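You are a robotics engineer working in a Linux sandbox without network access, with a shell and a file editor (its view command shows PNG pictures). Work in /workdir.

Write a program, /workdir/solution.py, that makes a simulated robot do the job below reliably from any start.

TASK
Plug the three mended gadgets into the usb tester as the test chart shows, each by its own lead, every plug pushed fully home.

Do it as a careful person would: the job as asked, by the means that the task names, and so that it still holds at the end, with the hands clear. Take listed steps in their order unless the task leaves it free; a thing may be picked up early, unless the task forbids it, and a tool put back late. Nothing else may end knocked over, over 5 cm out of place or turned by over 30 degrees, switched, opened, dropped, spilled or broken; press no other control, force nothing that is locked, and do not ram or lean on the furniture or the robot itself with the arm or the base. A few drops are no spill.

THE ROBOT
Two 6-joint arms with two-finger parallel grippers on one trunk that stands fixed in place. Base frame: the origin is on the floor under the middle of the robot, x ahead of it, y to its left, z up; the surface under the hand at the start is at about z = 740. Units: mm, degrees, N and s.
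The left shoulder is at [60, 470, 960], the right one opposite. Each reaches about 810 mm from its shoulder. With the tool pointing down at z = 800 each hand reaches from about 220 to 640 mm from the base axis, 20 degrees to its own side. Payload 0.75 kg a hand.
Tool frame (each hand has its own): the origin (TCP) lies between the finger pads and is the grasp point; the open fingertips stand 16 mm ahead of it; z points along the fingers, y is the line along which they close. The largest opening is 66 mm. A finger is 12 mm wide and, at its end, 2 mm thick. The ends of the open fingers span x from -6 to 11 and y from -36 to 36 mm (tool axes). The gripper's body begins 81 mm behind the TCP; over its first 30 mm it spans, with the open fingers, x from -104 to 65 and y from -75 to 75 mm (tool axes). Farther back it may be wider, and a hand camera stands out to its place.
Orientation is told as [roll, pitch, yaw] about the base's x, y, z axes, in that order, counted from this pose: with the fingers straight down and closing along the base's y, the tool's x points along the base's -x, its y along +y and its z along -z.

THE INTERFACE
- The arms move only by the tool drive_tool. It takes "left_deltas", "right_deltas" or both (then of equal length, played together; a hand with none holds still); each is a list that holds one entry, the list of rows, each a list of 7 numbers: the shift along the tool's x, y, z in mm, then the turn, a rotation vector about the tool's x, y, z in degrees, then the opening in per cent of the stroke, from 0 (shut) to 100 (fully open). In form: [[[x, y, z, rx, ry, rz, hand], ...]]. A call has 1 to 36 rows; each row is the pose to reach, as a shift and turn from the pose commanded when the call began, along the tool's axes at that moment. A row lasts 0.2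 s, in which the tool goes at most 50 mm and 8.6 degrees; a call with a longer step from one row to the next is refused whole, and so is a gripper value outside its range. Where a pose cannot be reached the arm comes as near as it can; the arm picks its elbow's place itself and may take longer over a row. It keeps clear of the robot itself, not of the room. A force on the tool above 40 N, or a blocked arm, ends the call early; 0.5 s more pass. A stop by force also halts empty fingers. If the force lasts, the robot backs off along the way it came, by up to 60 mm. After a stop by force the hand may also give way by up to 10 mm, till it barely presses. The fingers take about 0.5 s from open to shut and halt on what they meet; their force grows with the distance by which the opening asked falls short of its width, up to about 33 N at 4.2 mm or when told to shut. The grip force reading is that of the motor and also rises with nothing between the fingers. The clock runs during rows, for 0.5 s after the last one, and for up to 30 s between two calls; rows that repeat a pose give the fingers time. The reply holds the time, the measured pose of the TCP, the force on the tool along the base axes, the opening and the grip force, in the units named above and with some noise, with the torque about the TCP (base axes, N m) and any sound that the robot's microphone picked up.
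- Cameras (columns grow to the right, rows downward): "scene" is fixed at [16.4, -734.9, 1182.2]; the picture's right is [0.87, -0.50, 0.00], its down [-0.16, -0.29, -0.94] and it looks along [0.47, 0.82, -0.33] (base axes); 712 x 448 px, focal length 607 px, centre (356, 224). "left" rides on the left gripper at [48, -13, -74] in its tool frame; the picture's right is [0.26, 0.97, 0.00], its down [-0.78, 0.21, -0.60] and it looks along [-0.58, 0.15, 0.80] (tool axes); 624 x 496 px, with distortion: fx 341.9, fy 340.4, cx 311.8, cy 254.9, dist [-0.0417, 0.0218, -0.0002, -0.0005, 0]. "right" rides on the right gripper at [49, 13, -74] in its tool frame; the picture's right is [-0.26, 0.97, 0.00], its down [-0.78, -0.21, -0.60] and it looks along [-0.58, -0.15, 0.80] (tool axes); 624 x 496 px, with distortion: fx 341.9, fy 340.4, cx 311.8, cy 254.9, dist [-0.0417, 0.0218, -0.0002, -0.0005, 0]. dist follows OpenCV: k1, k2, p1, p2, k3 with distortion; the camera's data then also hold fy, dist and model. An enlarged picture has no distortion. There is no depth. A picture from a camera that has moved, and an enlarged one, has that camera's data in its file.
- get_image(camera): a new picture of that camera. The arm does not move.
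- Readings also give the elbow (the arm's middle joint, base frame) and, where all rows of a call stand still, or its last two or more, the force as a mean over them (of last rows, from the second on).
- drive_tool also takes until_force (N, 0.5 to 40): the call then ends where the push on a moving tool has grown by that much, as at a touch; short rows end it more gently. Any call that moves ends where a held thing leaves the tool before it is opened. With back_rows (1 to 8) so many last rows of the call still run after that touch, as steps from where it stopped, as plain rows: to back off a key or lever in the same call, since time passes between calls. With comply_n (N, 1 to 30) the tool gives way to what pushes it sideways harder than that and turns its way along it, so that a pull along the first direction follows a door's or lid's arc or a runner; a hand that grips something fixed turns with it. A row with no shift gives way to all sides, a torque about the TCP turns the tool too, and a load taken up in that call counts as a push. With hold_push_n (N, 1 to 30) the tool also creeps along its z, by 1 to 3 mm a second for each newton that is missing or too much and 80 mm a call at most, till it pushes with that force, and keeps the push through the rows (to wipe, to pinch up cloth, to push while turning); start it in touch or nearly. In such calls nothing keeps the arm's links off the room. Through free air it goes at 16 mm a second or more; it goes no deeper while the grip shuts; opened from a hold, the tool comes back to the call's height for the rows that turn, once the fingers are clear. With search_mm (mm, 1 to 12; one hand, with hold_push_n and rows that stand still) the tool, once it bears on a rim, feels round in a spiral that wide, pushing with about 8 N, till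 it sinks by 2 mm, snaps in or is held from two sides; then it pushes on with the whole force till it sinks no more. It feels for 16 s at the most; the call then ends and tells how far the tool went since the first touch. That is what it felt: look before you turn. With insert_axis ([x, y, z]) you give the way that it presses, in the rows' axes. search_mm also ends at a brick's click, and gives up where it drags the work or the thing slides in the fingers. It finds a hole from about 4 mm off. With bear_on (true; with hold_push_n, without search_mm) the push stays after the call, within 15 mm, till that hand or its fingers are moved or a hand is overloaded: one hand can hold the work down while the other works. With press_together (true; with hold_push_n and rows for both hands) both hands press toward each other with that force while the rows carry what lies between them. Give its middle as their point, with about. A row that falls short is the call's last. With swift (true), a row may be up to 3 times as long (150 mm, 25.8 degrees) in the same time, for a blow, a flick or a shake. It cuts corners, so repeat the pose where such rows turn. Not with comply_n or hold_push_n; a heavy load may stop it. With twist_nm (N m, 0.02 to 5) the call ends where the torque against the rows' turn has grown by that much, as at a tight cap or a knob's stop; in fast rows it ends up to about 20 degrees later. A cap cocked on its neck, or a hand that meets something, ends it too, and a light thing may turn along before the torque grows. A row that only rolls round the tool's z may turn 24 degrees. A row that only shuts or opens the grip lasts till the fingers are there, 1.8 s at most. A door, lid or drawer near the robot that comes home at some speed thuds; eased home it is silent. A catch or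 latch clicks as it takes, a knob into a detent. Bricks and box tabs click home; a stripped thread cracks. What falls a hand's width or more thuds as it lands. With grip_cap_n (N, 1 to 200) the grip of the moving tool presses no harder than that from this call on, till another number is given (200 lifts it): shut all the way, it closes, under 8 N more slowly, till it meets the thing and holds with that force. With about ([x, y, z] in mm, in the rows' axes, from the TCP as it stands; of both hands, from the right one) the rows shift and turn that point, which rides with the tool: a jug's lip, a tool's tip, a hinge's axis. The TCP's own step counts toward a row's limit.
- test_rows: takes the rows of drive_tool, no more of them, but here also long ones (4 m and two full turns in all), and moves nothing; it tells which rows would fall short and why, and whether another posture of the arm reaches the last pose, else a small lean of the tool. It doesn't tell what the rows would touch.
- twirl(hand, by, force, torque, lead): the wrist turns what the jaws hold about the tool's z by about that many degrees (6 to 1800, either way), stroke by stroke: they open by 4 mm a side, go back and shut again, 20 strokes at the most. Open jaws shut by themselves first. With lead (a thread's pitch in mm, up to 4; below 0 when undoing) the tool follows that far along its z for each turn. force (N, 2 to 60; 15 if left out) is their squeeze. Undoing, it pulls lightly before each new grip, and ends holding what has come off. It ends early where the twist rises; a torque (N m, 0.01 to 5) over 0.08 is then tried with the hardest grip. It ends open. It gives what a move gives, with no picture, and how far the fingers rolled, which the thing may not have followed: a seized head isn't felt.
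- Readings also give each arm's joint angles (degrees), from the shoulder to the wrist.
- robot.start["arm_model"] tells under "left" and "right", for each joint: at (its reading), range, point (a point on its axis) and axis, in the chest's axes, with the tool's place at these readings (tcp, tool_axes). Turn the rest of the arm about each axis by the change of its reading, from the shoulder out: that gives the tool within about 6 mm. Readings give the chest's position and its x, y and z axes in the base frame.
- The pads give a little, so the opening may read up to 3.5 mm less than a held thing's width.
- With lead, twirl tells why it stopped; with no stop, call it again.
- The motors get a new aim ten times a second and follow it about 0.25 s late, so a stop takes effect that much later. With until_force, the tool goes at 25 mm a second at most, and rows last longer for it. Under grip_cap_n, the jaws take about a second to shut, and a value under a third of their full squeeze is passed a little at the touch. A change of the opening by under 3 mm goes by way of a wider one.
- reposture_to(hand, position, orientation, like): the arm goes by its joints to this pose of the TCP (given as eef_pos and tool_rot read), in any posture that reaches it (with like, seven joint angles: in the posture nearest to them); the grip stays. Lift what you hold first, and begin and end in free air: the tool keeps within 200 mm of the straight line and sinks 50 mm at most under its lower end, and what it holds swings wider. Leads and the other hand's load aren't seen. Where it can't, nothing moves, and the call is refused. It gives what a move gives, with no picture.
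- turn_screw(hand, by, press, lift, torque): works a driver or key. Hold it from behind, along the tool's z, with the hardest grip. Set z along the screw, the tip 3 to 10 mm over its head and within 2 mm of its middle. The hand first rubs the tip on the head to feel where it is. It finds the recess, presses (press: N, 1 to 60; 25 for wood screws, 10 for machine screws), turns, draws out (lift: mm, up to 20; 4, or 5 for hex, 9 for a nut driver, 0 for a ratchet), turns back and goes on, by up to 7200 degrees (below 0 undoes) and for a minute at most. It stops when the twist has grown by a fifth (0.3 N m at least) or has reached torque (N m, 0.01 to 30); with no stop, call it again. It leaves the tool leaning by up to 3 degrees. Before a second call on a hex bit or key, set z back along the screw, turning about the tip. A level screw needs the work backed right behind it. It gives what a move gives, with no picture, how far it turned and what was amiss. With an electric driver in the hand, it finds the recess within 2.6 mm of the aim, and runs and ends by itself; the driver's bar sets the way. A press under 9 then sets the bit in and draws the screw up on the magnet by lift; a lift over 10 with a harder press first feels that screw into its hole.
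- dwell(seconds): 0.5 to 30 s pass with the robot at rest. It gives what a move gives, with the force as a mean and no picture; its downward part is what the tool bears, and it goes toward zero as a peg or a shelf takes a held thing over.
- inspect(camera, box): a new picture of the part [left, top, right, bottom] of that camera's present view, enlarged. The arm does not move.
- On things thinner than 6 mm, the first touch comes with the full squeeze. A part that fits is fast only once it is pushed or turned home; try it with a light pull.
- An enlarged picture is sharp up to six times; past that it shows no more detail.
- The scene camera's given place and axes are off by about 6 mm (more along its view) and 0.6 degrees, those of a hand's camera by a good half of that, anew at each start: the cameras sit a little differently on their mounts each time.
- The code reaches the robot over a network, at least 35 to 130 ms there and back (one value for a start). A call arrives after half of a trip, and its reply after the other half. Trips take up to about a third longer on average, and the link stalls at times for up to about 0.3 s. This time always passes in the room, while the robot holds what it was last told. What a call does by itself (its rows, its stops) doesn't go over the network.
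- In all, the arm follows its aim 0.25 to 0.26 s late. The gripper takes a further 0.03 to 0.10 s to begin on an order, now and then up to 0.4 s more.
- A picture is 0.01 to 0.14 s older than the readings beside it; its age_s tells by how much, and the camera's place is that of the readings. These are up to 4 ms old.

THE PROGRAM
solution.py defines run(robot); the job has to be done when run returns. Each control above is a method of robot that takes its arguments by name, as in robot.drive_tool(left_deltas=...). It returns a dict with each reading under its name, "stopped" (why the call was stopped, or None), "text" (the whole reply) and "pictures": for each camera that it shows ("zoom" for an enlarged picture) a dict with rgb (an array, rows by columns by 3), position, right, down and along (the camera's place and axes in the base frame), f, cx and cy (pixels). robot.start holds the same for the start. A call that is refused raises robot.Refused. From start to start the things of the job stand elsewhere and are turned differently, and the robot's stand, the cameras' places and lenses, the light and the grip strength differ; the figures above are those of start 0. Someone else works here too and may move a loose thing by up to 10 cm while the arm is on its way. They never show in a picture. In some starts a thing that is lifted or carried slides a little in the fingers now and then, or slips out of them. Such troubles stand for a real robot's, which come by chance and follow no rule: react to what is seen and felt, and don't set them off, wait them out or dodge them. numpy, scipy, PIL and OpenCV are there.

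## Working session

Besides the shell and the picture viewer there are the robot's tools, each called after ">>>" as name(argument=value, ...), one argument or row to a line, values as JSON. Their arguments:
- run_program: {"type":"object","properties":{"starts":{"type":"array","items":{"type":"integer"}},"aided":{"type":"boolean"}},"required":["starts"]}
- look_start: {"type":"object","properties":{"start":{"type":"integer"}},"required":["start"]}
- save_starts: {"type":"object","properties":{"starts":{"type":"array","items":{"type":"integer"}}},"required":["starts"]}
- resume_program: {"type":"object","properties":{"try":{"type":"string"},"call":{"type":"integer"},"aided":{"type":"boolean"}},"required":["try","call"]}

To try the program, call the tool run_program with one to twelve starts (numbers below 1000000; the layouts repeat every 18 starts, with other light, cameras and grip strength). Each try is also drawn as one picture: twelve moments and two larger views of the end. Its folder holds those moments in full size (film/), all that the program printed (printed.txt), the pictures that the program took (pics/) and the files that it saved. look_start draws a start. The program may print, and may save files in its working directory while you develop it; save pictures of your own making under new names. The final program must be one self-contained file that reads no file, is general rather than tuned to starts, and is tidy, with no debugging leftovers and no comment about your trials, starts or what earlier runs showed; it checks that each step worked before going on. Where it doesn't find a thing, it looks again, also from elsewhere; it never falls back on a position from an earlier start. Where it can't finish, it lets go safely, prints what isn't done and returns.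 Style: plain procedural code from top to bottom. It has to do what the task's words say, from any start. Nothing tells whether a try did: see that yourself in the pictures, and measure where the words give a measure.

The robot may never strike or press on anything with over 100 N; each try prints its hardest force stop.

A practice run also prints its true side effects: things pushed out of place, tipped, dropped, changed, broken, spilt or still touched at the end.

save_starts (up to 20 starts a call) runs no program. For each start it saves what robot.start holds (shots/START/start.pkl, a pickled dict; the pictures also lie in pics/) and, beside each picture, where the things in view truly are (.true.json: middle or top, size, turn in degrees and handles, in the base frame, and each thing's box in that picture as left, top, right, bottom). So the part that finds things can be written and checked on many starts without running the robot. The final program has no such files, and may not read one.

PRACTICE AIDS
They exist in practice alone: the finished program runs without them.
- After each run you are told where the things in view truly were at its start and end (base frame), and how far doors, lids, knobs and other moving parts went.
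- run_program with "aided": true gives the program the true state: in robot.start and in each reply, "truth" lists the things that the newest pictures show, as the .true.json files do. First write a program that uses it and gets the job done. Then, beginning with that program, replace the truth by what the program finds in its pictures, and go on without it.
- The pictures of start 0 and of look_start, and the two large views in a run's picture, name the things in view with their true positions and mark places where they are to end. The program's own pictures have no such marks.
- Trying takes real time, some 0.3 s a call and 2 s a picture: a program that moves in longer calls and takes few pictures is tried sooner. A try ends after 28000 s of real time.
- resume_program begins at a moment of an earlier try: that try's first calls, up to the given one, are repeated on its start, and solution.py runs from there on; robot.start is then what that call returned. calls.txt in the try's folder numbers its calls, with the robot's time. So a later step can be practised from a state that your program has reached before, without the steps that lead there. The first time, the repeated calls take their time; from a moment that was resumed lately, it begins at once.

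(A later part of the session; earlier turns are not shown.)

```bash
cd /workdir; cat src/a_head.py src/b_*.py
```

```text
"""Plugs the three gadgets into the usb tester.

Lengths are in mm, angles in degrees, poses are 4x4 matrices. The board frame has its origin in the middle of the
work board's top, x toward the devices, y to the left and z up. A plug's frame has x toward its metal tip.
The arms' readings are too coarse for a socket, so each hand is placed by fitting a model of the board to its camera.
"""
import cv2
import numpy as np
from numpy.linalg import inv, norm
from scipy.spatial.transform import Rotation

RANDOM = np.random.default_rng(0)
TABLE_Z, HALF_BOARD, GRID = 740, (169.5, 277.6), 49.6
HANDS, SIDE = ('left', 'right'), {'left': 1, 'right': -1}
BOARD, WOOD, DARK, LIGHT, BLUE, ORANGE, OTHER = range(7)
OUTLINE, RIDGE, STEP = range(3)

# Devices: middle y, half width, depth, height, corner radius, material. All their fronts lie in one plane.
DEVICES = {'tester': (62.05, 84.8, 80, 69.5, 2.5, DARK), 'night light': (228.2, 35.1, 70, 45.9, 4, WOOD),
           'zapper': (-104.9, 39, 80, 62, 10, LIGHT), 'battery': (-225.9, 37.4, 80, 51.5, 4, BLUE)}
FRONT, SOCKET_Z = 55, 33.5
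# Sockets: device, y, kind of plug.
SOCKETS = {'port A': ('tester', 114.3, 'usb'), 'port B': ('tester', 62.05, 'usb'), 'port C': ('tester', 9.8, 'usb'),
           'night light': ('night light', 228.2, 'small'), 'zapper': ('zapper', -104.9, 'round'),
           'battery': ('battery', -225.9, 'small')}
HOLES = {'usb': (6.6, 2.78), 'small': (4.76, 1.71), 'round': (3.2, 3.2)}
# Plugs: the body's width and height; the metal tip's length, width and height, and its length up to its chamfer.
PLUGS = {'usb': (16, 11, 9, 12, 4.5, 7), 'small': (13, 10, 6, 8.3, 2.5, 5.3), 'round': (12, 12, 10, 5.5, 5.5, 7.6)}
HALF_BODY, CORNER, SLEEVE = 14, 2.05, (3.57, 2.57, 10)
# The opening round a plug, its height when carried, the wrist's reach, a device's play in its cleats, the push (N).
OPEN, CARRY_Z, LONGEST_REACH, PLAY, HARDEST_PUSH = 34, 62, 590, 1.25, 33
COLOURS = {'black': DARK, 'orange': ORANGE, 'white': LIGHT}
# The test chart: each lead's colour, its gadget and its port.
CHART = {'black': ('zapper', 'port B'), 'orange': ('battery', 'port C'), 'white': ('night light', 'port A')}
ENDS = [(colour, socket) for colour, sockets in CHART.items() for socket in sockets]


# ---------------------------------------------------------------- geometry

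def pose(rotation=np.eye(3), position=(0, 0, 0)):
    T = np.eye(4)
    T[:3, :3], T[:3, 3] = rotation, position
    return T


def shift(x=0, y=0, z=0):
    return pose(position=(x, y, z))


def turn(roll=0, pitch=0, yaw=0):
    return pose(Rotation.from_euler('xyz', [roll, pitch, yaw], degrees=True).as_matrix())


def twist(d):
    return pose(Rotation.from_rotvec(d[3:], degrees=True).as_matrix(), d[:3])


def untwist(T):
    return np.r_[T[:3, 3], Rotation.from_matrix(T[:3, :3]).as_rotvec(degrees=True)]


def difference(A, B):
    """The shift and the turn that lead from B to A, along the axes that both are given in."""
    return np.r_[A[:3, 3] - B[:3, 3], untwist(A @ inv(B))[3:]]


def apply(T, points):
    return np.asarray(points, float) @ T[:3, :3].T + T[:3, 3]


def unit(a):
    return a / np.maximum(norm(a, axis=-1, keepdims=True), 1e-9)


def heading(T):
    return np.degrees(np.arctan2(T[1, 0], T[0, 0]))


DOWN = turn(pitch=180)


# ---------------------------------------------------------------- pictures

def make_view(picture):
    """A picture without distortion, with its camera's pose as read and maps of what its pixels may show."""
    rgb, f = picture['rgb'], picture['f']
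    centre = np.array([picture['cx'], picture['cy']]) - 0.5
    if 'dist' in picture:
        lens, plain = (np.array([[f, 0, centre[0]], [0, fy, centre[1]], [0, 0, 1]]) for fy in (picture['fy'], f))
        maps = cv2.initUndistortRectifyMap(lens, np.array(picture['dist'], float), None, plain, rgb.shape[1::-1],
                                           cv2.CV_32FC1)
        rgb = cv2.remap(rgb, *maps, cv2.INTER_CUBIC, borderMode=cv2.BORDER_REPLICATE)
    rgb = rgb.astype(np.float32)
    axes = Rotation.from_matrix(np.c_[picture['right'], picture['down'], picture['along']]).as_matrix()
    return {'rgb': rgb, 'f': f, 'centre': centre, 'camera': pose(axes, picture['position']),
            'log': cv2.GaussianBlur(np.log(rgb + 12), (0, 0), 0.7), 'materials': materials(rgb),
            'free': np.ones(rgb.shape[:2], np.float32)}


def project(view, points):
    return view['centre'] + view['f'] * points[..., :2] / np.maximum(points[..., 2:], 1)


def rays(view, pixels):
    return np.c_[(pixels - view['centre']) / view['f'], np.ones(len(pixels))]


def sample(image, pixels, border=cv2.BORDER_CONSTANT):
    shape = pixels.shape[:-1]
    grid = pixels.astype(np.float32).reshape(-1, shape[-1], 2)
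    return cv2.remap(image, grid, None, cv2.INTER_LINEAR, borderMode=border).reshape(shape + image.shape[2:])


def ramp(x, low, high):
    return np.clip((x - low) / (high - low), 0, 1)


def materials(rgb):
    """How well each pixel fits each material. The brown board sets the colour balance and the brightness."""
    soft = cv2.GaussianBlur(rgb, (0, 0), 1)
    log = np.log(soft + 4)
    red, yellow, light = log[..., 0] - log[..., 1], log[..., 1] - log[..., 2], soft.mean(2) / 90
    brown = (red > 0.25) & (red < 0.62) & (yellow > 0) & (yellow < 0.35) & (light > 0.35)
    if brown.sum() > 500:
        red, yellow = red - np.median(red[brown]) + 0.43, yellow - np.median(yellow[brown]) + 0.16
        light = light / np.median(light[brown])

    def near(red0, yellow0, red_spread, yellow_spread):
        return np.exp(-((red - red0) / red_spread) ** 4 - ((yellow - yellow0) / yellow_spread) ** 4)

    lit = ramp(light, 0.35, 0.5)
    board = near(0.43, 0.15, 0.17, 0.17) * lit
    dark = ramp(light, 1.2, 0.85) * ramp(abs(red), 0.35, 0.25) * ramp(yellow, 0.35, 0.25)
    return np.dstack([board, near(0.24, 0.52, 0.2, 0.25) * lit, dark, near(0, 0.03, 0.17, 0.2) * ramp(light, 0.9, 1.2),
                      ramp(red, -0.2, -0.35), ramp(red, 0.3, 0.42) * ramp(yellow, 0.32, 0.44) * lit,
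                      (1 - board) / 2]).astype(np.float32)


# ---------------------------------------------------------------- models
# An edge is a table with a row for each point on it: the point, the step to the next one, two normals, a radius, the
# kind and the material. An OUTLINE is a rounded corner between the faces with those normals and shows where it is
# the silhouette. A RIDGE is a thin light line and a STEP a rise in brightness along the second normal, both in a
# face with the first normal.

def line(start, end, normal, second, kind, material, radius=0, pitch=1.0):
    start, span = np.array(start, float), np.subtract(end, start)
    count = max(2, int(norm(span) / pitch))
    part = (np.arange(count) + 0.5) / count
    return np.c_[start + np.outer(part, span), np.tile(np.r_[span / count, normal, second], (count, 1)),
                 np.interp(part, [0, 1], np.broadcast_to(radius, 2)), np.tile([kind, material], (count, 1))]


def block(low, high, radius, material, axes=(0, 1, 2), pitch=1.0):
    """The outlines of a rounded block that run along the given axes."""
    core, axis, edges = np.array([np.add(low, radius), np.subtract(high, radius)]), np.eye(3), []
    for k in axes:
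        i, j = (k + 1) % 3, (k + 2) % 3
        for a, b in np.ndindex(2, 2):
            corner = core[a, i] * axis[i] + core[b, j] * axis[j]
            edges.append(line(corner + core[0, k] * axis[k], corner + core[1, k] * axis[k], (2 * a - 1) * axis[i],
                              (2 * b - 1) * axis[j], OUTLINE, material, radius, pitch))
    return np.vstack(edges)


def hole_edges(kind):
    """The rim of a socket, in the frame of a plug whose tip touches it."""
    width, height = HOLES[kind]
    if kind == 'round':
        outward = [np.array([0, np.cos(a), np.sin(a)]) for a in np.arange(16) * np.pi / 8]
        sides = [(n * width, np.cross(n, [0.5, 0, 0]), n) for n in outward]
    else:
        sides = [((0, 0, s * height), (0, width - 0.7, 0), (0, 0, s)) for s in (-1, 1)]
        sides += [((0, s * width, 0), (0, 0, height - 0.7), (0, s, 0)) for s in (-1, 1)]
    return np.vstack([line(np.subtract(middle, half), np.add(middle, half), (-1, 0, 0), n, STEP, DARK, pitch=0.3)
                      for middle, half, n in sides])


def placed(edges, T):
    edges = edges.copy()
    edges[:, :12] = (edges[:, :12].reshape(-1, 4, 3) @ T[:3, :3].T).reshape(-1, 12)
    edges[:, :3] += T[:3, 3]
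    return edges


def board_model():
    """The board with its grid, its cleats and its devices: edges and solid blocks."""
    (a, b), up, blocks = HALF_BOARD, (0, 0, 1), []
    edges = [line((x, -b, 0), (x, b, 0), up, (1, 0, 0), RIDGE, BOARD, 0.3) for x in np.arange(-3, 4) * GRID - 5.9]
    edges += [line((-a, y, 0), (a, y, 0), up, (0, 1, 0), RIDGE, BOARD, 0.3) for y in np.arange(-5, 6) * GRID + 5]
    for start, end, (x, y) in (((-a, -b, 0), (-a, b, 0), (-0.02, 0)), ((-a, b, 0), (a, b, 0), (0, 0.02)),
                               ((-a, -b, 0), (a, -b, 0), (0, -0.02))):
        edges.append(line(start, end, (x, y, 1), (x, y, -1), OUTLINE, BOARD))
    for y, half, depth, height, radius, material in DEVICES.values():
        middle = FRONT + depth / 2
        blocks += [((FRONT, y - half, -radius), (FRONT + depth, y + half, height), radius, material),
                   ((FRONT - 8.6, y - 22.1, 0), (FRONT - 1.25, y + 22.1, 12), 1, WOOD),
                   ((middle - 22, y - half - 8.6, 0), (middle + 22, y - half - 1.25, 12), 1, WOOD),
                   ((middle - 22, y + half + 1.25, 0), (middle + 22, y + half + 8.6, 12), 1, WOOD)]
    edges += [block(*solid, axes=(2,) if solid[3] == LIGHT else (0, 1, 2)) for solid in blocks]
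    edges += [placed(hole_edges(kind), shift(FRONT, y, SOCKET_Z)) for _, y, kind in SOCKETS.values()]
    blocks += [((-a, -b, -12), (a, b, 0), 0, BOARD), ((55, -145, 90), (135, -65, 105), 0, LIGHT),
               ((66, 204, 50), (114, 252, 105), 0, LIGHT)]
    low, high, _, material = (np.array(column) for column in zip(*blocks))
    return {'edges': np.vstack(edges), 'low': low + 0.5, 'high': high - 0.5, 'material': material}


def plug_model(kind, material):
    """A plug's body, its sleeve and its metal tip: for each the points whose hull it is, and its material."""
    width, height, _, tip_width, tip_height, length = PLUGS[kind]
    about, up = np.meshgrid(np.radians(np.arange(0.1, 360, 10)), np.radians(np.arange(-89.9, 91, 15)))
    ball = np.c_[np.sin(up.ravel()), (np.cos(up) * np.cos(about)).ravel(), (np.cos(up) * np.sin(about)).ravel()]
    ring = np.c_[np.zeros(36), np.cos(about[0]), np.sin(about[0])]
    body = np.sign(ball) * (np.array([HALF_BODY, width / 2, height / 2]) - CORNER) + CORNER * ball
    sleeve = np.vstack([ring * SLEEVE[0] - [HALF_BODY, 0, 0], ring * SLEEVE[1] - [HALF_BODY + SLEEVE[2], 0, 0]])
    section = (ring if kind == 'round' else np.sign(ring)) * [0, tip_width / 2, tip_height / 2]
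    tip = np.vstack([section + [HALF_BODY, 0, 0], section + [HALF_BODY + length, 0, 0]])
    return {'parts': [(sleeve, material), (body, material), (tip, OTHER)]}


def finger_model(hand, gap):
    """The edges of the two fingertips in the tool frame."""
    edges = []
    corners = ([(12.2, 12.5, -10), (7.1, 0.2, 16.4), (-3.3, -0.1, 16.4), (-8.2, 0.9, -10)],
               [(12.3, 11.4, -10), (6.9, 0.3, 16.2), (-3.4, 0.2, 16.2), (-8.2, -0.1, -10)])
    for side, finger in zip((-SIDE[hand], SIDE[hand]), corners):
        outer, near, far, inner = (np.array(finger) + [0, gap / 2, 0]) * [1, side, 1]
        edges += [line(near + (outer - near) * 0.08, outer, (1, 0, -1), (0.3, side, 0.6), STEP, DARK),
                  line(0.8 * near + 0.2 * far, 0.2 * near + 0.8 * far, (0, -side, 0), (0, 0, 1), STEP, DARK, pitch=0.6),
                  line(far + (inner - far) * 0.08, inner, (0, -side, 0), (-1, 0, 0), STEP, DARK)]
    return {'edges': np.vstack(edges)}


def finger_mask(view, mount, gap, grow):
    """1 where the fingers don't hide the view."""
    free = np.ones(view['rgb'].shape[:2], np.uint8)
    parts = ([(7, 0, 16), (-3.4, 0, 16), (7, 1, 16), (-3.4, 1, 16), (18, 0, -42), (18, 24, -42), (-17, 0, -55),
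              (-17, 20, -55)],
             [(18, 0, -42), (18, 22, -42), (29, 0, -54), (29, 22, -54), (26, 0, -64), (26, 22, -64), (-17, 0, -55),
              (-17, 22, -55)])
    for side in (-1, 1):
        for part in parts:
            pixels = project(view, apply(inv(mount), (np.array(part) + [0, gap / 2, 0]) * [1, side, 1]))
            cv2.fillConvexPoly(free, cv2.convexHull(np.rint(pixels).astype(np.int32)), 0)
    return cv2.erode(free, np.ones((2 * grow + 1, 2 * grow + 1), np.uint8)).astype(np.float32)


WORK = board_model()


# ---------------------------------------------------------------- fitting a model to a picture

def cast(model, eye, directions):
    """How far each ray goes till it meets a block, and that block's number."""
    directions = np.where(abs(directions) < 1e-9, 1e-9, directions)[:, None]
    a, b = (model['low'] - eye) / directions, (model['high'] - eye) / directions
    near, far = np.minimum(a, b).max(2), np.maximum(a, b).min(2)
    distance = np.where((near < far) & (near > 0), near, np.inf)
    return distance.min(1), distance.argmin(1)


def search(score, spread, count, rounds):
    """The offset with the best score, by drawing offsets again and again round the best ones so far."""
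    mean, shape = np.zeros(len(spread)), np.diag(spread)
    for k in range(rounds):
        offsets = mean + RANDOM.standard_normal((count * (4 if k == 0 else 1), len(spread))) @ shape.T
        offsets[0] = mean
        best = offsets[np.argsort(-score(offsets))[:count // 10]]
        step, mean = best.mean(0) - mean, best.mean(0)
        shape = np.linalg.cholesky(1.2 * np.cov(best.T) + np.diag(0.03 * spread) ** 2 + 0.3 * np.outer(step, step))
    return mean


def moved(offsets, points):
    """The points as each of the offsets (a shift and a rotation vector) would move them."""
    rotations = Rotation.from_rotvec(offsets[:, 3:], degrees=True).as_matrix()
    return points @ rotations.transpose(0, 2, 1) + offsets[:, None, :3]


def visible_edges(view, model, X, spacing):
    """Edge points in view, about spacing pixels apart: the points, their pixels, outward normals there, their rows."""
    edges, eye = model['edges'], inv(X)[:3, 3]
    points, step, first, second = (edges[:, k:k + 3] for k in (0, 3, 6, 9))
    outline = edges[:, 13] == OUTLINE
    outward = unit(np.cross(step, points - eye))
    outward *= np.where((outward * (second + first * outline[:, None])).sum(1) < 0, -1, 1)[:, None]
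    facing = [(unit(eye - points) * normal).sum(1) for normal in (first, second)]
    shown = np.where(outline, facing[0] * facing[1] <= 0, facing[0] > 0.1)
    points = points + outward * (edges[:, 12] * outline)[:, None]
    pixels = project(view, apply(X, points))
    shown &= (apply(X, points)[:, 2] > 20) & (pixels > 3).all(1) & (pixels + 4 < view['free'].shape[::-1]).all(1)
    rows = np.flatnonzero(shown)
    along = project(view, apply(X, points[rows] + step[rows])) - pixels[rows]
    keep = np.diff(np.cumsum(np.minimum(norm(along, axis=1), spacing)) // spacing, prepend=0) > 0
    if 'low' in model:
        sight = points[rows[keep]] - eye
        keep[keep] = cast(model, eye, unit(sight))[0] > norm(sight, axis=1) - 0.5
    rows, normals = rows[keep], unit(along[keep])[:, ::-1] * [1, -1]
    ahead = project(view, apply(X, points[rows] + outward[rows])) - pixels[rows]
    return points[rows], pixels[rows], normals * np.sign((ahead * normals).sum(1))[:, None], edges[rows, 12:]


def visible_outlines(view, model, X, spacing):
    """The same for a model made of convex parts, each of which hides those listed after it."""
    found, hulls = [], []
    for corners, material in model['parts']:
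        hull = cv2.convexHull(project(view, apply(X, corners)).astype(np.float32), returnPoints=False)[:, 0]
        corners = corners[np.r_[hull, hull[0]]]
        outline = project(view, apply(X, corners))
        way = np.r_[0, np.cumsum(norm(np.diff(outline, axis=0), axis=1))]
        outward, places = unit(np.diff(outline, axis=0))[:, ::-1] * [1, -1], np.arange(0.1, way[-1], spacing)
        points = np.array([np.interp(places, way, column) for column in corners.T]).T
        pixels, normals = project(view, apply(X, points)), outward[np.searchsorted(way, places) - 1]
        shown = (pixels > 3).all(1) & (pixels + 4 < view['free'].shape[::-1]).all(1)
        for other, sides in hulls:
            shown &= ((pixels[:, None] - other) * sides).sum(2).max(1) > 2
        hulls.append((outline[:-1], outward))
        found.append(np.c_[points, pixels, normals, np.tile([0, OUTLINE, material], (len(points), 1))][shown])
    return np.split(np.vstack(found), [3, 5, 7], axis=1)


def saturate(x, half):
    return np.maximum(x, 0) ** 2 / (np.maximum(x, 0) ** 2 + half ** 2)


def edge_candidates(view, model, X, reach, spacing):
    """For each edge point in view the four places within reach along its normal that look most like it."""
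    points, pixels, normals, traits = (visible_outlines if 'parts' in model else visible_edges)(view, model, X, spacing)
    if len(points) < 6:
        return None
    kind, material, row, pad = traits[:, 1:2], traits[:, 2:].astype(int), np.arange(len(points))[:, None], 8
    steps = np.arange(-reach - pad, reach + pad + 1)
    path = pixels[:, None] + steps[:, None] * normals[:, None]
    aside = (normals[:, ::-1] * [1, -1] * np.where(kind == RIDGE, 0.3, 0.12) * spacing)[:, None]
    colour = sum(sample(view['log'], path + k * aside, cv2.BORDER_REPLICATE) for k in range(-2, 3)) / 5
    fits = sample(view['materials'], path)[row, np.arange(len(steps)), material]
    free, light = sample(view['free'], path) > 0.99, colour.mean(2)

    def at(profile, offset):
        return profile[row, np.arange(pad, len(steps) - pad) + offset]

    slope = at(colour, 1) - at(colour, -1)
    side = np.clip(np.rint(traits[:, 0] * view['f'] / apply(X, points)[:, 2] + 1.8), 2, pad).astype(int)[:, None]
    strength = np.select([kind == OUTLINE, kind == RIDGE],
                         [norm(slope, axis=2), at(light, 0) - (at(light, -side) + at(light, side)) / 2], slope.mean(2))
    ridge = at(light, 0) - np.maximum(at(light, -side), at(light, side))
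    on_board = np.minimum(at(fits, -side), at(fits, side)) * np.minimum(at(fits, -pad), at(fits, pad))
    worth = np.select([kind == OUTLINE, kind == RIDGE],
                      [saturate(strength, 0.12) * (0.15 + 0.85 * at(fits, -3)) * (1 - 0.6 * at(fits, 3)),
                       saturate(ridge, 0.008) * (1 - saturate(ridge, 0.15)) * on_board], saturate(strength, 0.1))
    free = at(free, -3) & at(free, 3)
    before, peak, after = strength[:, :-2], strength[:, 1:-1], strength[:, 2:]
    worth = (worth * free)[:, 1:-1] * ((peak > before) & (peak >= after))
    offsets = steps[pad + 1:-pad - 1] + 0.5 * (before - after) / np.minimum(before - 2 * peak + after, -1e-9)
    best = np.argsort(-worth, axis=1)[:, :4]
    worth, offsets = worth[row, best], np.where(worth[row, best] > 0, offsets[row, best], 0)
    use = free[:, reach] | (worth[:, 0] > 0.1)
    return (points[use], pixels[use], normals[use], offsets[use], worth[use]) if use.sum() >= 6 else None


def fit(view, model, guess, spread, pivot=None, reaches=(30, 8, 4), spacing=8, noise=1.5):
    """Moves a model (its pose in the camera's frame) till its edges lie on the picture's.

    It shifts along and turns about the pivot's axes, by about spread at most. Gives the pose, the share of the edge
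    points that were found and their count.
    """
    spread, pivot = np.array(spread, float), guess if pivot is None else pivot
    result = {'pose': guess, 'share': 0, 'count': 0}
    for reach in reaches:
        X = result['pose']
        found = edge_candidates(view, model, X, reach, spacing)
        if found is None:
            break
        points, pixels, normals, offsets, worth = found
        nudged = apply(pivot, moved(np.eye(6) * 0.01, apply(inv(pivot) @ X, points)))
        slopes = ((project(view, nudged) - pixels) * normals).sum(2).T / 0.01
        so_far, step, width = untwist(inv(pivot) @ X @ inv(guess) @ pivot), np.zeros(6), max(1, reach / 8)

        def score(steps):
            miss = ((steps @ slopes.T)[..., None] - offsets).astype(np.float32) / width
            return (worth / (1 + miss * miss)).max(2).sum(1) - noise * (((steps + so_far) / spread) ** 2).sum(1) / 2

        if reach > 10:
            step = search(score, spread, 200, 8)
        for tolerance in np.geomspace(width, 0.7, 8):
            miss = offsets - (slopes @ step)[:, None]
            weight = worth * np.exp(-0.5 * (miss / tolerance) ** 2)
            weight /= (weight.sum(1, keepdims=True) + 0.25) * noise ** 2
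            certainty = slopes.T @ (slopes * weight.sum(1)[:, None]) + np.diag(spread ** -2)
            step = step + np.linalg.solve(certainty, slopes.T @ (weight * miss).sum(1) - (step + so_far) / spread ** 2)
        hits = (worth * (abs(offsets - (slopes @ step)[:, None]) < 1.3)).max(1)
        result = {'pose': pivot @ twist(step) @ inv(pivot) @ X, 'share': hits.mean(), 'count': hits.sum()}
        result.update(points=points, hits=hits, doubt=np.sqrt(np.diag(inv(certainty))))  #DEV
    return result
```

```bash
cd /workdir; cat src/c_*.py src/d_*.py
```

```text
# ---------------------------------------------------------------- arms

JOINTS, WRIST = [0, 1, 3, 4, 5, 6], 200
# How far a joint stays behind its command: the middle and the half width of its friction.
SAG, FRICTION = np.array([0, -0.5, 0.35, 0, 0, 0]), np.array([0.2, 0.8, 0.5, 0.2, 0.1, 0.25])
# An arm's errors are those of its six joint readings and six of the board's pose: how large they may be at first, and
# how much they may change from one look to the next.
ERRORS = np.array([1, 0.4, 0.4, 3, 2, 2.5, 7, 7, 1, 0.15, 0.15, 0.4])
DRIFT = np.array([0.02, 0.02, 0.02, 0.02, 0.02, 0.02, 1, 1, 0.6, 0.1, 0.1, 0.1])
ARMS, WORLD = {}, {}


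class Trouble(Exception):
    """A step didn't work."""


def forward(hand, angles):
    """The tool's pose at these joint angles, and how each of them shifts and turns the wrist."""
    arm, T, axes = ARMS[hand], np.eye(4), []
    for point, axis, angle in zip(arm['points'], arm['axes'], angles - arm['zero']):
        axes.append((apply(T, point), T[:3, :3] @ axis))
        rotation = Rotation.from_rotvec(axis * angle, degrees=True).as_matrix()
        T = T @ pose(rotation, point - rotation @ point)
    T = T @ arm['tool']
    points, axes = np.swapaxes(axes, 0, 1)
    return T, np.c_[np.radians(np.cross(axes, apply(T, [0, 0, -WRIST]) - points)), axes].T


def inverse(hand, goal, angles, steps=40, damping=0.02):
    """The joint angles for a pose, from those given on. They come as near as the joints' ranges allow."""
    weight, wrist = np.array([1, 1, 1, 4, 4, 4]), shift(z=-WRIST)
    for _ in range(steps):
        T, slopes = forward(hand, angles)
        slopes, miss = slopes * weight[:, None], difference(goal @ wrist, T @ wrist) * weight
        step = np.linalg.solve(slopes.T @ slopes + damping * np.eye(6), slopes.T @ miss)
        turned = (angles + step / max(1, abs(step).max() / 20) + 180) % 360 - 180
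        before, angles = angles, np.clip(turned, *ARMS[hand]['range'])
        if abs(angles - before).max() < 0.002:
            break
    return angles


def read_pose(reading, hand):
    return pose(position=reading[hand + '_eef_pos']) @ turn(*reading[hand + '_tool_rot']) @ DOWN


def take_reading(reading):
    for hand, arm in ARMS.items():
        arm['angles'] = inverse(hand, read_pose(reading, hand), np.array(reading[hand + '_joint angles'])[JOINTS])
        arm['gap'] = reading[hand + '_finger_gap']


def set_up_arms(start):
    chest = pose(np.array(start['chest axes']).T, start['chest position'])
    for hand in HANDS:
        model = start['arm_model'][hand]
        tool = pose(Rotation.from_matrix(np.array(model['tool_axes']).T).as_matrix(), model['tcp'])
        mount = inv(read_pose(start, hand)) @ make_view(start['pictures'][hand])['camera']
        ARMS[hand] = {'points': apply(chest, model['point'])[JOINTS], 'zero': np.array(model['at'])[JOINTS],
                      'axes': unit(np.array(model['axis'])[JOINTS] @ chest[:3, :3].T), 'tool': chest @ tool,
                      'range': np.array(model['range'])[JOINTS].T, 'command': read_pose(start, hand), 'opening': 66,
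                      'mount': mount, 'given mount': mount, 'mount share': 0}
    take_reading(start)


def tool_at(hand, angles, errors):
    return inv(WORLD['board'] @ twist(errors[6:])) @ forward(hand, angles + errors[:6])[0]


def where(hand):
    """The tool's pose in the board frame: the readings, corrected by what the hand's camera has seen."""
    return tool_at(hand, ARMS[hand]['angles'], ARMS[hand]['errors'])


def correct(hand, seen):
    """Changes an arm's errors, by a Kalman step, so that they put the tool where it was seen."""
    arm = ARMS[hand]
    errors, doubt = arm['errors'], arm['doubt'] + np.diag(DRIFT ** 2)
    for _ in range(2):
        T = tool_at(hand, arm['angles'], errors)
        slopes = np.array([difference(tool_at(hand, arm['angles'], errors + d), T) for d in np.eye(12) / 100]).T * 100
        gain = doubt @ slopes.T @ inv(slopes @ doubt @ slopes.T + 0.0005 * np.eye(6))
        errors = arm['errors'] + gain @ (difference(seen, T) + slopes @ (errors - arm['errors']))
    arm.update(errors=errors, doubt=doubt - gain @ slopes @ doubt, seen=True)


def angles_for(hand, goal, near):
    """What the joints have to read for the tool to be at this pose in the board frame."""
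    joints, board = np.split(ARMS[hand]['errors'], 2)
    return inverse(hand, WORLD['board'] @ twist(board) @ goal, near + joints) - joints


def posture(hand, goal):
    """The same for an arm that first puts its wrist in place with the tool hanging down, and then turns the tool."""
    hanging = shift(*apply(goal, [0, 0, -WRIST]) - [0, 0, WRIST]) @ DOWN
    return angles_for(hand, goal, angles_for(hand, hanging, ARMS[hand]['zero']))


def wrist_distance(hand, goal):
    return norm(apply(WORLD['board'] @ goal, [0, 0, -WRIST]) - ARMS[hand]['points'][1])


def drive(robot, hand, commands, opening=None, speed=35, rest=0):
    """Commands the tool through these poses (base frame) in straight lines. Gives the last reading.

    It also listens: a plug snaps as it latches in its socket and pops as it comes loose.
    """
    arm, path = ARMS[hand], [ARMS[hand]['command']]
    arm['opening'] = arm['opening'] if opening is None else opening
    for goal in commands:
        begin = path[-1]
        way = untwist(inv(begin) @ goal)
        count = int(max(norm(way[:3]) / speed, norm(way[3:]) / min(8, speed / 3))) + 1
        path += [begin @ twist(way * (k + 1) / count) for k in range(count)]
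    path = path[1:] + [path[-1]] * rest
    for first in range(0, len(path), 36):
        part = path[first:first + 36]
        rows = [untwist(inv(arm['command']) @ T).tolist() + [min(100.0, arm['opening'] / 0.66)] for T in part]
        reading = robot.drive_tool(**{hand + '_deltas': [rows]})
        take_reading(reading)
        heard = str(reading.get('heard'))
        WORLD['snapped'] |= 'snap' in heard
        WORLD['latched'] += heard.count('snap') - heard.count('pop')
        arm['command'] = read_pose(reading, hand) if reading['stopped'] else part[-1]
        if reading['stopped']:
            raise Trouble(f"the {hand} arm was {reading['stopped']}")
    return reading


def move(robot, hand, goals, opening=None, speed=35, rest=0, learn=0.4):
    """Moves the tool through these poses (board frame), commanding each joint beyond its goal by its friction.

    A wide turn goes in parts, so that the wrist stays bent one way and rolls the way round that its range allows.
    The commanded pose can't be read, so what is known of it is corrected by a part (learn) of the miss at the end.
    """
    arm, commands = ARMS[hand], []
    angles = arm['angles']
    for goal in goals:
        before, angles = angles, angles_for(hand, goal, angles)
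        if angles[4] < 0 < before[4]:
            angles = posture(hand, goal)
        ahead = SAG + FRICTION * np.clip((angles - before) / 0.2, -1, 1)
        first, last = (forward(hand, end + ahead)[0][:3, 3] for end in (before, angles))
        for part in np.linspace(0, 1, 2 + int(abs(angles - before)[3:].max() // 70)):
            rotation = forward(hand, before + part * (angles - before) + ahead)[0][:3, :3]
            commands.append(pose(rotation, first + part * (last - first)))
    reading = drive(robot, hand, commands, opening, speed, rest)
    miss = difference(where(hand), goals[-1])
    if norm(miss[:3]) > 15 or norm(miss[3:]) > 5:
        note('MISS', hand, miss)  #DEV
        learn = 1
    error = untwist(inv(arm['command']) @ forward(hand, arm['angles'] + ahead)[0])
    arm['command'] = arm['command'] @ twist(learn * error)
    return reading


def approach(robot, hand, goal, run_up, bias, speed):
    """Moves to a pose from run_up away, aiming off by a bias. Coming the same way, the joints stick the same way."""
    aim = goal.copy()
    aim[:3, :3], aim[:3, 3] = twist(bias)[:3, :3] @ goal[:3, :3], goal[:3, 3] + bias[:3]
    return move(robot, hand, [shift(*run_up) @ aim, aim], speed=speed, rest=3, learn=0)


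def grip(robot, hand, opening):
    return drive(robot, hand, [], opening, rest=4)


def relax(robot, hand):
    """Takes the load off an arm that presses on something."""
    drive(robot, hand, [forward(hand, ARMS[hand]['angles'] + SAG)[0]], speed=6, rest=1)


# ---------------------------------------------------------------- finding the board

def on_plane(view, camera, pixels, height):
    """Where these pixels' rays meet a level plane, for a camera with this pose."""
    directions = rays(view, pixels) @ camera[:3, :3].T
    return camera[:3, 3] + directions * (height - camera[2, 3]) / np.minimum(directions[:, 2:], -1e-3)


def match_colours(view, X, spread, pivot):
    """Moves the board (its pose in the camera's frame) in the pivot's axes till its parts lie on their colours."""
    size, camera = np.array(view['free'].shape[::-1]), inv(X)
    pixels = RANDOM.uniform(-80, size + 80, (4000, 2))
    directions = rays(view, pixels) @ camera[:3, :3].T
    distance, hit = cast(WORK, camera[:3, 3], directions)
    solid = np.isfinite(distance)
    points, material = on_plane(view, camera, pixels, -12), np.where(solid, WORK['material'][hit], OTHER)
    points[solid] = camera[:3, 3] + directions[solid] * distance[solid, None]
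    near = solid | ((abs(points[:, 0] + 55) < 175) & (abs(points[:, 1]) < 340))
    points, material = apply(inv(pivot) @ X, points[near]), material[near]
    weight = (np.bincount(material, minlength=7)[material] + 30.0) ** -0.5
    maps = view['materials'] - 0.4
    maps[..., OTHER] = 2 * view['materials'][..., OTHER] - 0.4
    maps = np.pad(cv2.GaussianBlur(maps * view['free'][..., None], (0, 0), 4), ((1, 1), (1, 1), (0, 0)))

    def score(offsets):
        spots = np.clip(np.rint(project(view, apply(pivot, moved(offsets, points)))).astype(int) + 1, 0, size + 1)
        return maps[spots[..., 1], spots[..., 0], material] @ weight / weight.sum() \
            - 0.002 * ((offsets / spread) ** 2).sum(1)

    return pivot @ twist(search(score, np.array(spread, float), 200, 9)) @ inv(pivot) @ X


def board_from_afar(view):
    """The board's pose in the base frame, with nothing known of it before; or None."""
    pixels = np.argwhere(view['materials'][..., BOARD] > 0.7)[:, ::-1]
    points = on_plane(view, view['camera'], pixels, TABLE_Z + 12)
    points = points[(abs(points[:, 0] - 450) < 350) & (abs(points[:, 1]) < 600)]
    if len(points) < 500:
        return None
    guess, best = inv(view['camera']) @ pose(position=np.median(points, 0) + [60, 0, 0]), {'count': -1}
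    for attempt in range(4):
        X = match_colours(view, guess, [50, 70, 3, 0.3, 0.3, 4 + 4 * attempt], guess)
        X = match_colours(view, X, [15, 15, 3, 0.3, 0.3, 2], X)
        found = fit(view, WORK, X, [10, 10, 5, 0.6, 0.6, 1.5], reaches=(16, 8, 4), spacing=5)
        best = max(best, found, key=lambda f: f['count'])
        if best['share'] > 0.3:
            break
    view['fit'] = best  #DEV
    T = view['camera'] @ best['pose']
    return pose(position=[*T[:2, 3], TABLE_Z + 12]) @ turn(yaw=heading(T)) if best['share'] > 0.2 else None


def hand_view(hand, picture):
    """A hand camera's view with the fingers masked. Takes over the arm's pose that came with the picture."""
    arm, view = ARMS[hand], make_view(picture)
    view['free'] = finger_mask(view, arm['mount'], arm['gap'], 8 if arm['mount share'] else 25)
    arm['angles'] = inverse(hand, view['camera'] @ inv(arm['given mount']), arm['angles'])
    return view


def locate_hand(hand, view, doubt=1):
    """Fits the board to a hand camera's view and corrects that arm's readings by it. Tells whether it fitted.

    The grid repeats itself, so a fit counts for less the farther it puts the tool from where it was thought to be.
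    """
    arm, thought = ARMS[hand], where(hand)
    guess, wrist = inv(thought @ arm['mount']), inv(arm['mount']) @ shift(z=-WRIST)
    spread, far = np.array([2, 2, 2, 0.8, 0.8, 0.8]), doubt * (25 if arm['seen'] else 60)

    def jump(found):
        return norm(difference(inv(arm['mount'] @ found['pose']), thought)[:3]) / far

    best = fit(view, WORK, guess, spread * 1.5, wrist, (32, 12, 4))
    for attempt in range(5):
        if best['share'] > 0.42 and jump(best) < 0.6 and (attempt > 1 or arm['seen']):
            break
        X = guess if attempt % 2 else match_colours(view, guess, spread * [6, 6, 4, 3, 3, 3] * doubt, wrist)
        best = max(best, fit(view, WORK, X, spread * 3, wrist, (60, 24, 8, 4)),
                   key=lambda found: found['count'] / (1 + jump(found) ** 2))
    view['fit'] = dict(best, jump=jump(best) * far)  #DEV
    if best['share'] < 0.22 or best['count'] < 40 or jump(best) > 1:
        return False
    view['board'] = best['pose']
    correct(hand, inv(arm['mount'] @ best['pose']))
    return True


def take_picture(robot, camera):
    return robot.get_image(camera=camera)['pictures'][camera]


def find_board(picture):
    """Finds the board in a picture taken from afar. Tells whether it lies elsewhere than known so far."""
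    found = board_from_afar(make_view(picture))
    if found is None or 'board' in WORLD and norm(difference(found, WORLD['board']) * [1, 1, 1, 5, 5, 5]) < 20:
        return False
    WORLD['board'] = found
    for arm in ARMS.values():
        arm.update(errors=np.zeros(12), doubt=np.diag(ERRORS ** 2), seen=False)
    return True


def look(robot, hand):
    """A view from the hand's camera with the board's pose in it."""
    for doubt in (1, 3, 1):
        view = hand_view(hand, take_picture(robot, hand))
        if locate_hand(hand, view, doubt):
            note('  look', hand, round(view['fit']['share'], 2), round(view['fit']['count']), 'jump', round(view['fit']['jump'], 1))  #DEV
            return view
        note('  LOOK FAILED', hand, view['fit']['share'])  #DEV
        if doubt > 1 and not find_board(take_picture(robot, 'scene')):
            break
    raise Trouble(f"the {hand} camera doesn't make out the board")


def look_closely(robot, hand, view, points):
    """An enlarged view of the part of a hand camera's view round these points (board frame)."""
    arm, size = ARMS[hand], np.array(view['free'].shape[::-1])
    pixels = project(view, apply(view['board'], points))
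    half = size / 2 * np.clip(((np.ptp(pixels, axis=0) + 40) / size).max(), 1 / 3, 1)
    middle = np.clip((pixels.min(0) + pixels.max(0)) / 2, half, size - half)
    box = np.r_[middle - half, middle + half].astype(int).tolist()
    close = make_view(robot.inspect(camera=hand, box=box)['pictures']['zoom'])
    before = where(hand)
    arm['angles'] = inverse(hand, close['camera'] @ inv(arm['given mount']), arm['angles'])
    close['board'] = inv(where(hand) @ inv(before) @ inv(view['board']))
    return close


def calibrate_mount(hand, view):
    """Finds where the camera sits on the hand from the open fingertips, if they stand out clearly."""
    arm, whole = ARMS[hand], dict(view, free=np.ones_like(view['free']))
    found = max((fit(whole, finger_model(hand, arm['gap']), inv(arm['given mount']), [3, 3, 3, 0.02, 0.02, 0.02],
                     reaches=(40, 12, 4), spacing=3) for _ in range(3)), key=lambda f: f['count'])
    view['fingers'] = found  #DEV
    if found['share'] > max(0.55, arm['mount share']):
        arm['mount'], arm['mount share'] = inv(found['pose']), found['share']
        view['free'] = finger_mask(view, arm['mount'], arm['gap'], 8)
        locate_hand(hand, view)


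# ---------------------------------------------------------------- finding the plugs

def colour_map(view, colour):
    """How well each pixel fits a lead's colour; 0 on the fingers and on the devices."""
    clear = view['free'].copy()
    for low, high, material in zip(WORK['low'], WORK['high'], WORK['material']):
        corners = apply(view['board'], [np.where(k, high + 1.5, low - 1.5) for k in np.ndindex(2, 2, 2)])
        if material not in (BOARD, WOOD) and corners[:, 2].min() > 5:
            cv2.fillConvexPoly(clear, cv2.convexHull(np.rint(project(view, corners)).astype(np.int32)), 0)
    return view['materials'][..., COLOURS[colour]] * clear


def shape_scores(view, colours, kind, poses):
    """For plugs with these poses (board frame): how well the colour fills body and lead and ends beside them."""
    width, height, tip = PLUGS[kind][:3]
    y, z = width / 2, height / 2 - 1
    body = [(a, b, c) for a in (-12, -4, 4, 12) for b in (1.5 - y, 0, y - 1.5) for c in (-z, z)]
    lead = [(a, 0, -1) for a in (-17, -21, -25, -29, -33)]
    side = [(-19, 6.5), (-10, y + 1.7), (-3, y + 1.7), (3, y + 1.7), (10, y + 1.7), (16.5, y - 0.5), (tip + 18, 2)]
    beside = [(a, s * b, c) for c in (-z, z) for s in (-1, 1) for a, b in side]
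    points = np.array(body + lead + beside) @ poses[:, :3, :3].transpose(0, 2, 1) + poses[:, None, :3, 3]
    inside, behind, outside = np.split(sample(colours, project(view, apply(view['board'], points))),
                                       [len(body), len(body) + len(lead)], axis=1)
    outside = outside.reshape(len(poses), 2, 2, len(side)).min(1).mean(2).max(1)
    return 0.75 * inside.mean(1) + 0.25 * behind.mean(1) - 0.75 * outside


def best_plug(view, colour, colours, kind, poses):
    """Of plugs with these poses the one that the view shows best, fitted to its edges: a score and the pose."""
    scores = shape_scores(view, colours, kind, poses)
    if scores.max() < 0.3:
        return 0, None
    found = fit(view, plug_model(kind, COLOURS[colour]), view['board'] @ poses[scores.argmax()],
                [3, 2, 0.3, 0.7, 0.7, 6], reaches=(14, 4), spacing=3)
    P = inv(view['board']) @ found['pose']
    return (shape_scores(view, colours, kind, P[None])[0] + found['share']) / 2, P


def lying(kind, x, y, yaw):
    return shift(x, y, PLUGS[kind][1] / 2) @ turn(yaw=yaw)


def around(P, distances, angles):
    """The poses that lie these distances along and across P and are turned by these angles."""
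    places = np.array([P @ shift(x, y) for x in distances for y in distances])
    return (places[:, None] @ [turn(yaw=angle) for angle in angles]).reshape(-1, 4, 4)


def plugs_in_view(view, colour, kinds):
    """The plugs of this colour that lie in the view: for each a score, its kind and its pose, the best first."""
    colours = colour_map(view, colour)
    x, y = np.mgrid[-175:52, -280:281]
    ground = apply(view['board'], np.dstack([x, y, np.full(x.shape, 5.5)]))
    mask = (sample(colours, project(view, ground)) > 0.45) & (ground[..., 2] > 20) & (norm(ground, axis=2) < 420)
    mask = cv2.morphologyEx(mask.astype(np.uint8), cv2.MORPH_CLOSE, np.ones((3, 3)))
    wide = cv2.morphologyEx(mask, cv2.MORPH_OPEN, cv2.getStructuringElement(cv2.MORPH_ELLIPSE, (33, 33)))
    mask[(cv2.dilate(wide, np.ones((7, 7))) > 0) | (x < -HALF_BOARD[0]) | (abs(y) > HALF_BOARD[1])] = 0
    thickness = cv2.GaussianBlur(cv2.distanceTransform(np.pad(mask, 1), cv2.DIST_L2, 5)[1:-1, 1:-1], (0, 0), 1.5)
    found = []
    for _ in range(10):
        spot = np.unravel_index(thickness.argmax(), thickness.shape)
        if thickness[spot] < 3:
            break
        thickness[np.hypot(x - x[spot], y - y[spot]) < 16] = 0
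        for kind in kinds:
            poses = around(lying(kind, x[spot], y[spot], 0), range(-6, 7, 3), range(0, 360, 10))
            score, P = best_plug(view, colour, colours, kind, poses)
            if score > 0.45:
                found.append((score, kind, P))
    found.sort(key=lambda plug: -plug[0])
    return [plug for k, plug in enumerate(found) if all(norm(plug[2][:2, 3] - P[:2, 3]) > 16 for _, _, P in found[:k])]


def lead_beside(view, colour, kind, P):
    """Whether another lead runs where the fingers would close on a plug that lies at P."""
    others = sum(colour_map(view, other) for other in COLOURS if other != colour)
    points = [(x, y, -3) for x in range(-6, 7, 2) for y in range(-18, 19) if abs(y) >= PLUGS[kind][0] / 2 + 3]
    return (sample(others, project(view, apply(view['board'] @ P, points))) > 0.9).sum() > 3


def meeting_point(eyes, points):
    """The point nearest to the lines of sight that run from these eyes through these points."""
    across = [np.eye(3) - np.outer(sight, sight) for sight in unit(np.subtract(points, eyes))]
    return np.linalg.solve(sum(across), sum(A @ eye for A, eye in zip(across, eyes)))


def held_plug(view, close, hand, colour, kind, held):
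    """The pose of the plug between the fingers in the tool frame, from its last known one; None if it isn't there."""
    camera, wide = inv(ARMS[hand]['mount']), [4, 0.8, 4, 0.5, 8, 0.7]
    whole, model = dict(view, free=np.ones_like(view['free'])), plug_model(kind, OTHER)
    rough = fit(whole, plug_model(kind, COLOURS[colour]), camera @ held, wide, reaches=(40, 12, 4), spacing=3)['pose']
    tries = [(camera @ held, [1.5, 0.6, 1.5, 0.5, 3, 0.7], 30), (camera @ held, wide, 70),
             (rough, [2, 0.6, 2, 0.5, 4, 0.7], 40)]
    found = max((fit(close, model, X, spread, reaches=(reach, 14, 5), spacing=5) for X, spread, reach in tries),
                key=lambda f: f['count'])
    close['held'] = found  #DEV
    return inv(camera) @ found['pose'] if found['share'] > 0.17 else None


def socket_in_view(close, socket, share=0.6):
    """The pose of a socket's mouth (board frame) if this share of its rim shows, or None. Its device has some play."""
    mouth, hole = seat(socket) @ shift(HALF_BODY), {'edges': hole_edges(SOCKETS[socket][2])}
    found = max((fit(close, hole, close['board'] @ mouth, [1.2, 1.2, 0.2, 0.1, 0.1, 0.1], reaches=(reach, 12, 4),
                     spacing=3) for reach in (20, 40)), key=lambda f: f['count'])
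    close['hole'] = found  #DEV
    return shift(*(inv(close['board']) @ found['pose'])[:3, 3]) if found['share'] > share else None


def plug_in_socket(view, colour, socket):
    """How well the view shows a plug of this colour sticking in the socket, however deep, and that plug's pose."""
    kind, colours = SOCKETS[socket][2], view['materials'][..., COLOURS[colour]] * view['free']
    poses = np.array([seat(socket) @ shift(HALF_BODY, y) @ turn(0, pitch, yaw) @ shift(x - HALF_BODY)
                      for x in range(2 - PLUGS[kind][2], 3) for y in (-1, 0, 1) for pitch in (0, -6)
                      for yaw in range(-12, 13, 4)])
    score, P = best_plug(view, colour, colours, kind, poses)
    note('  in socket', socket, float(score), P is not None and untwist(inv(seat(socket)) @ P))  #DEV
    return score, P
```

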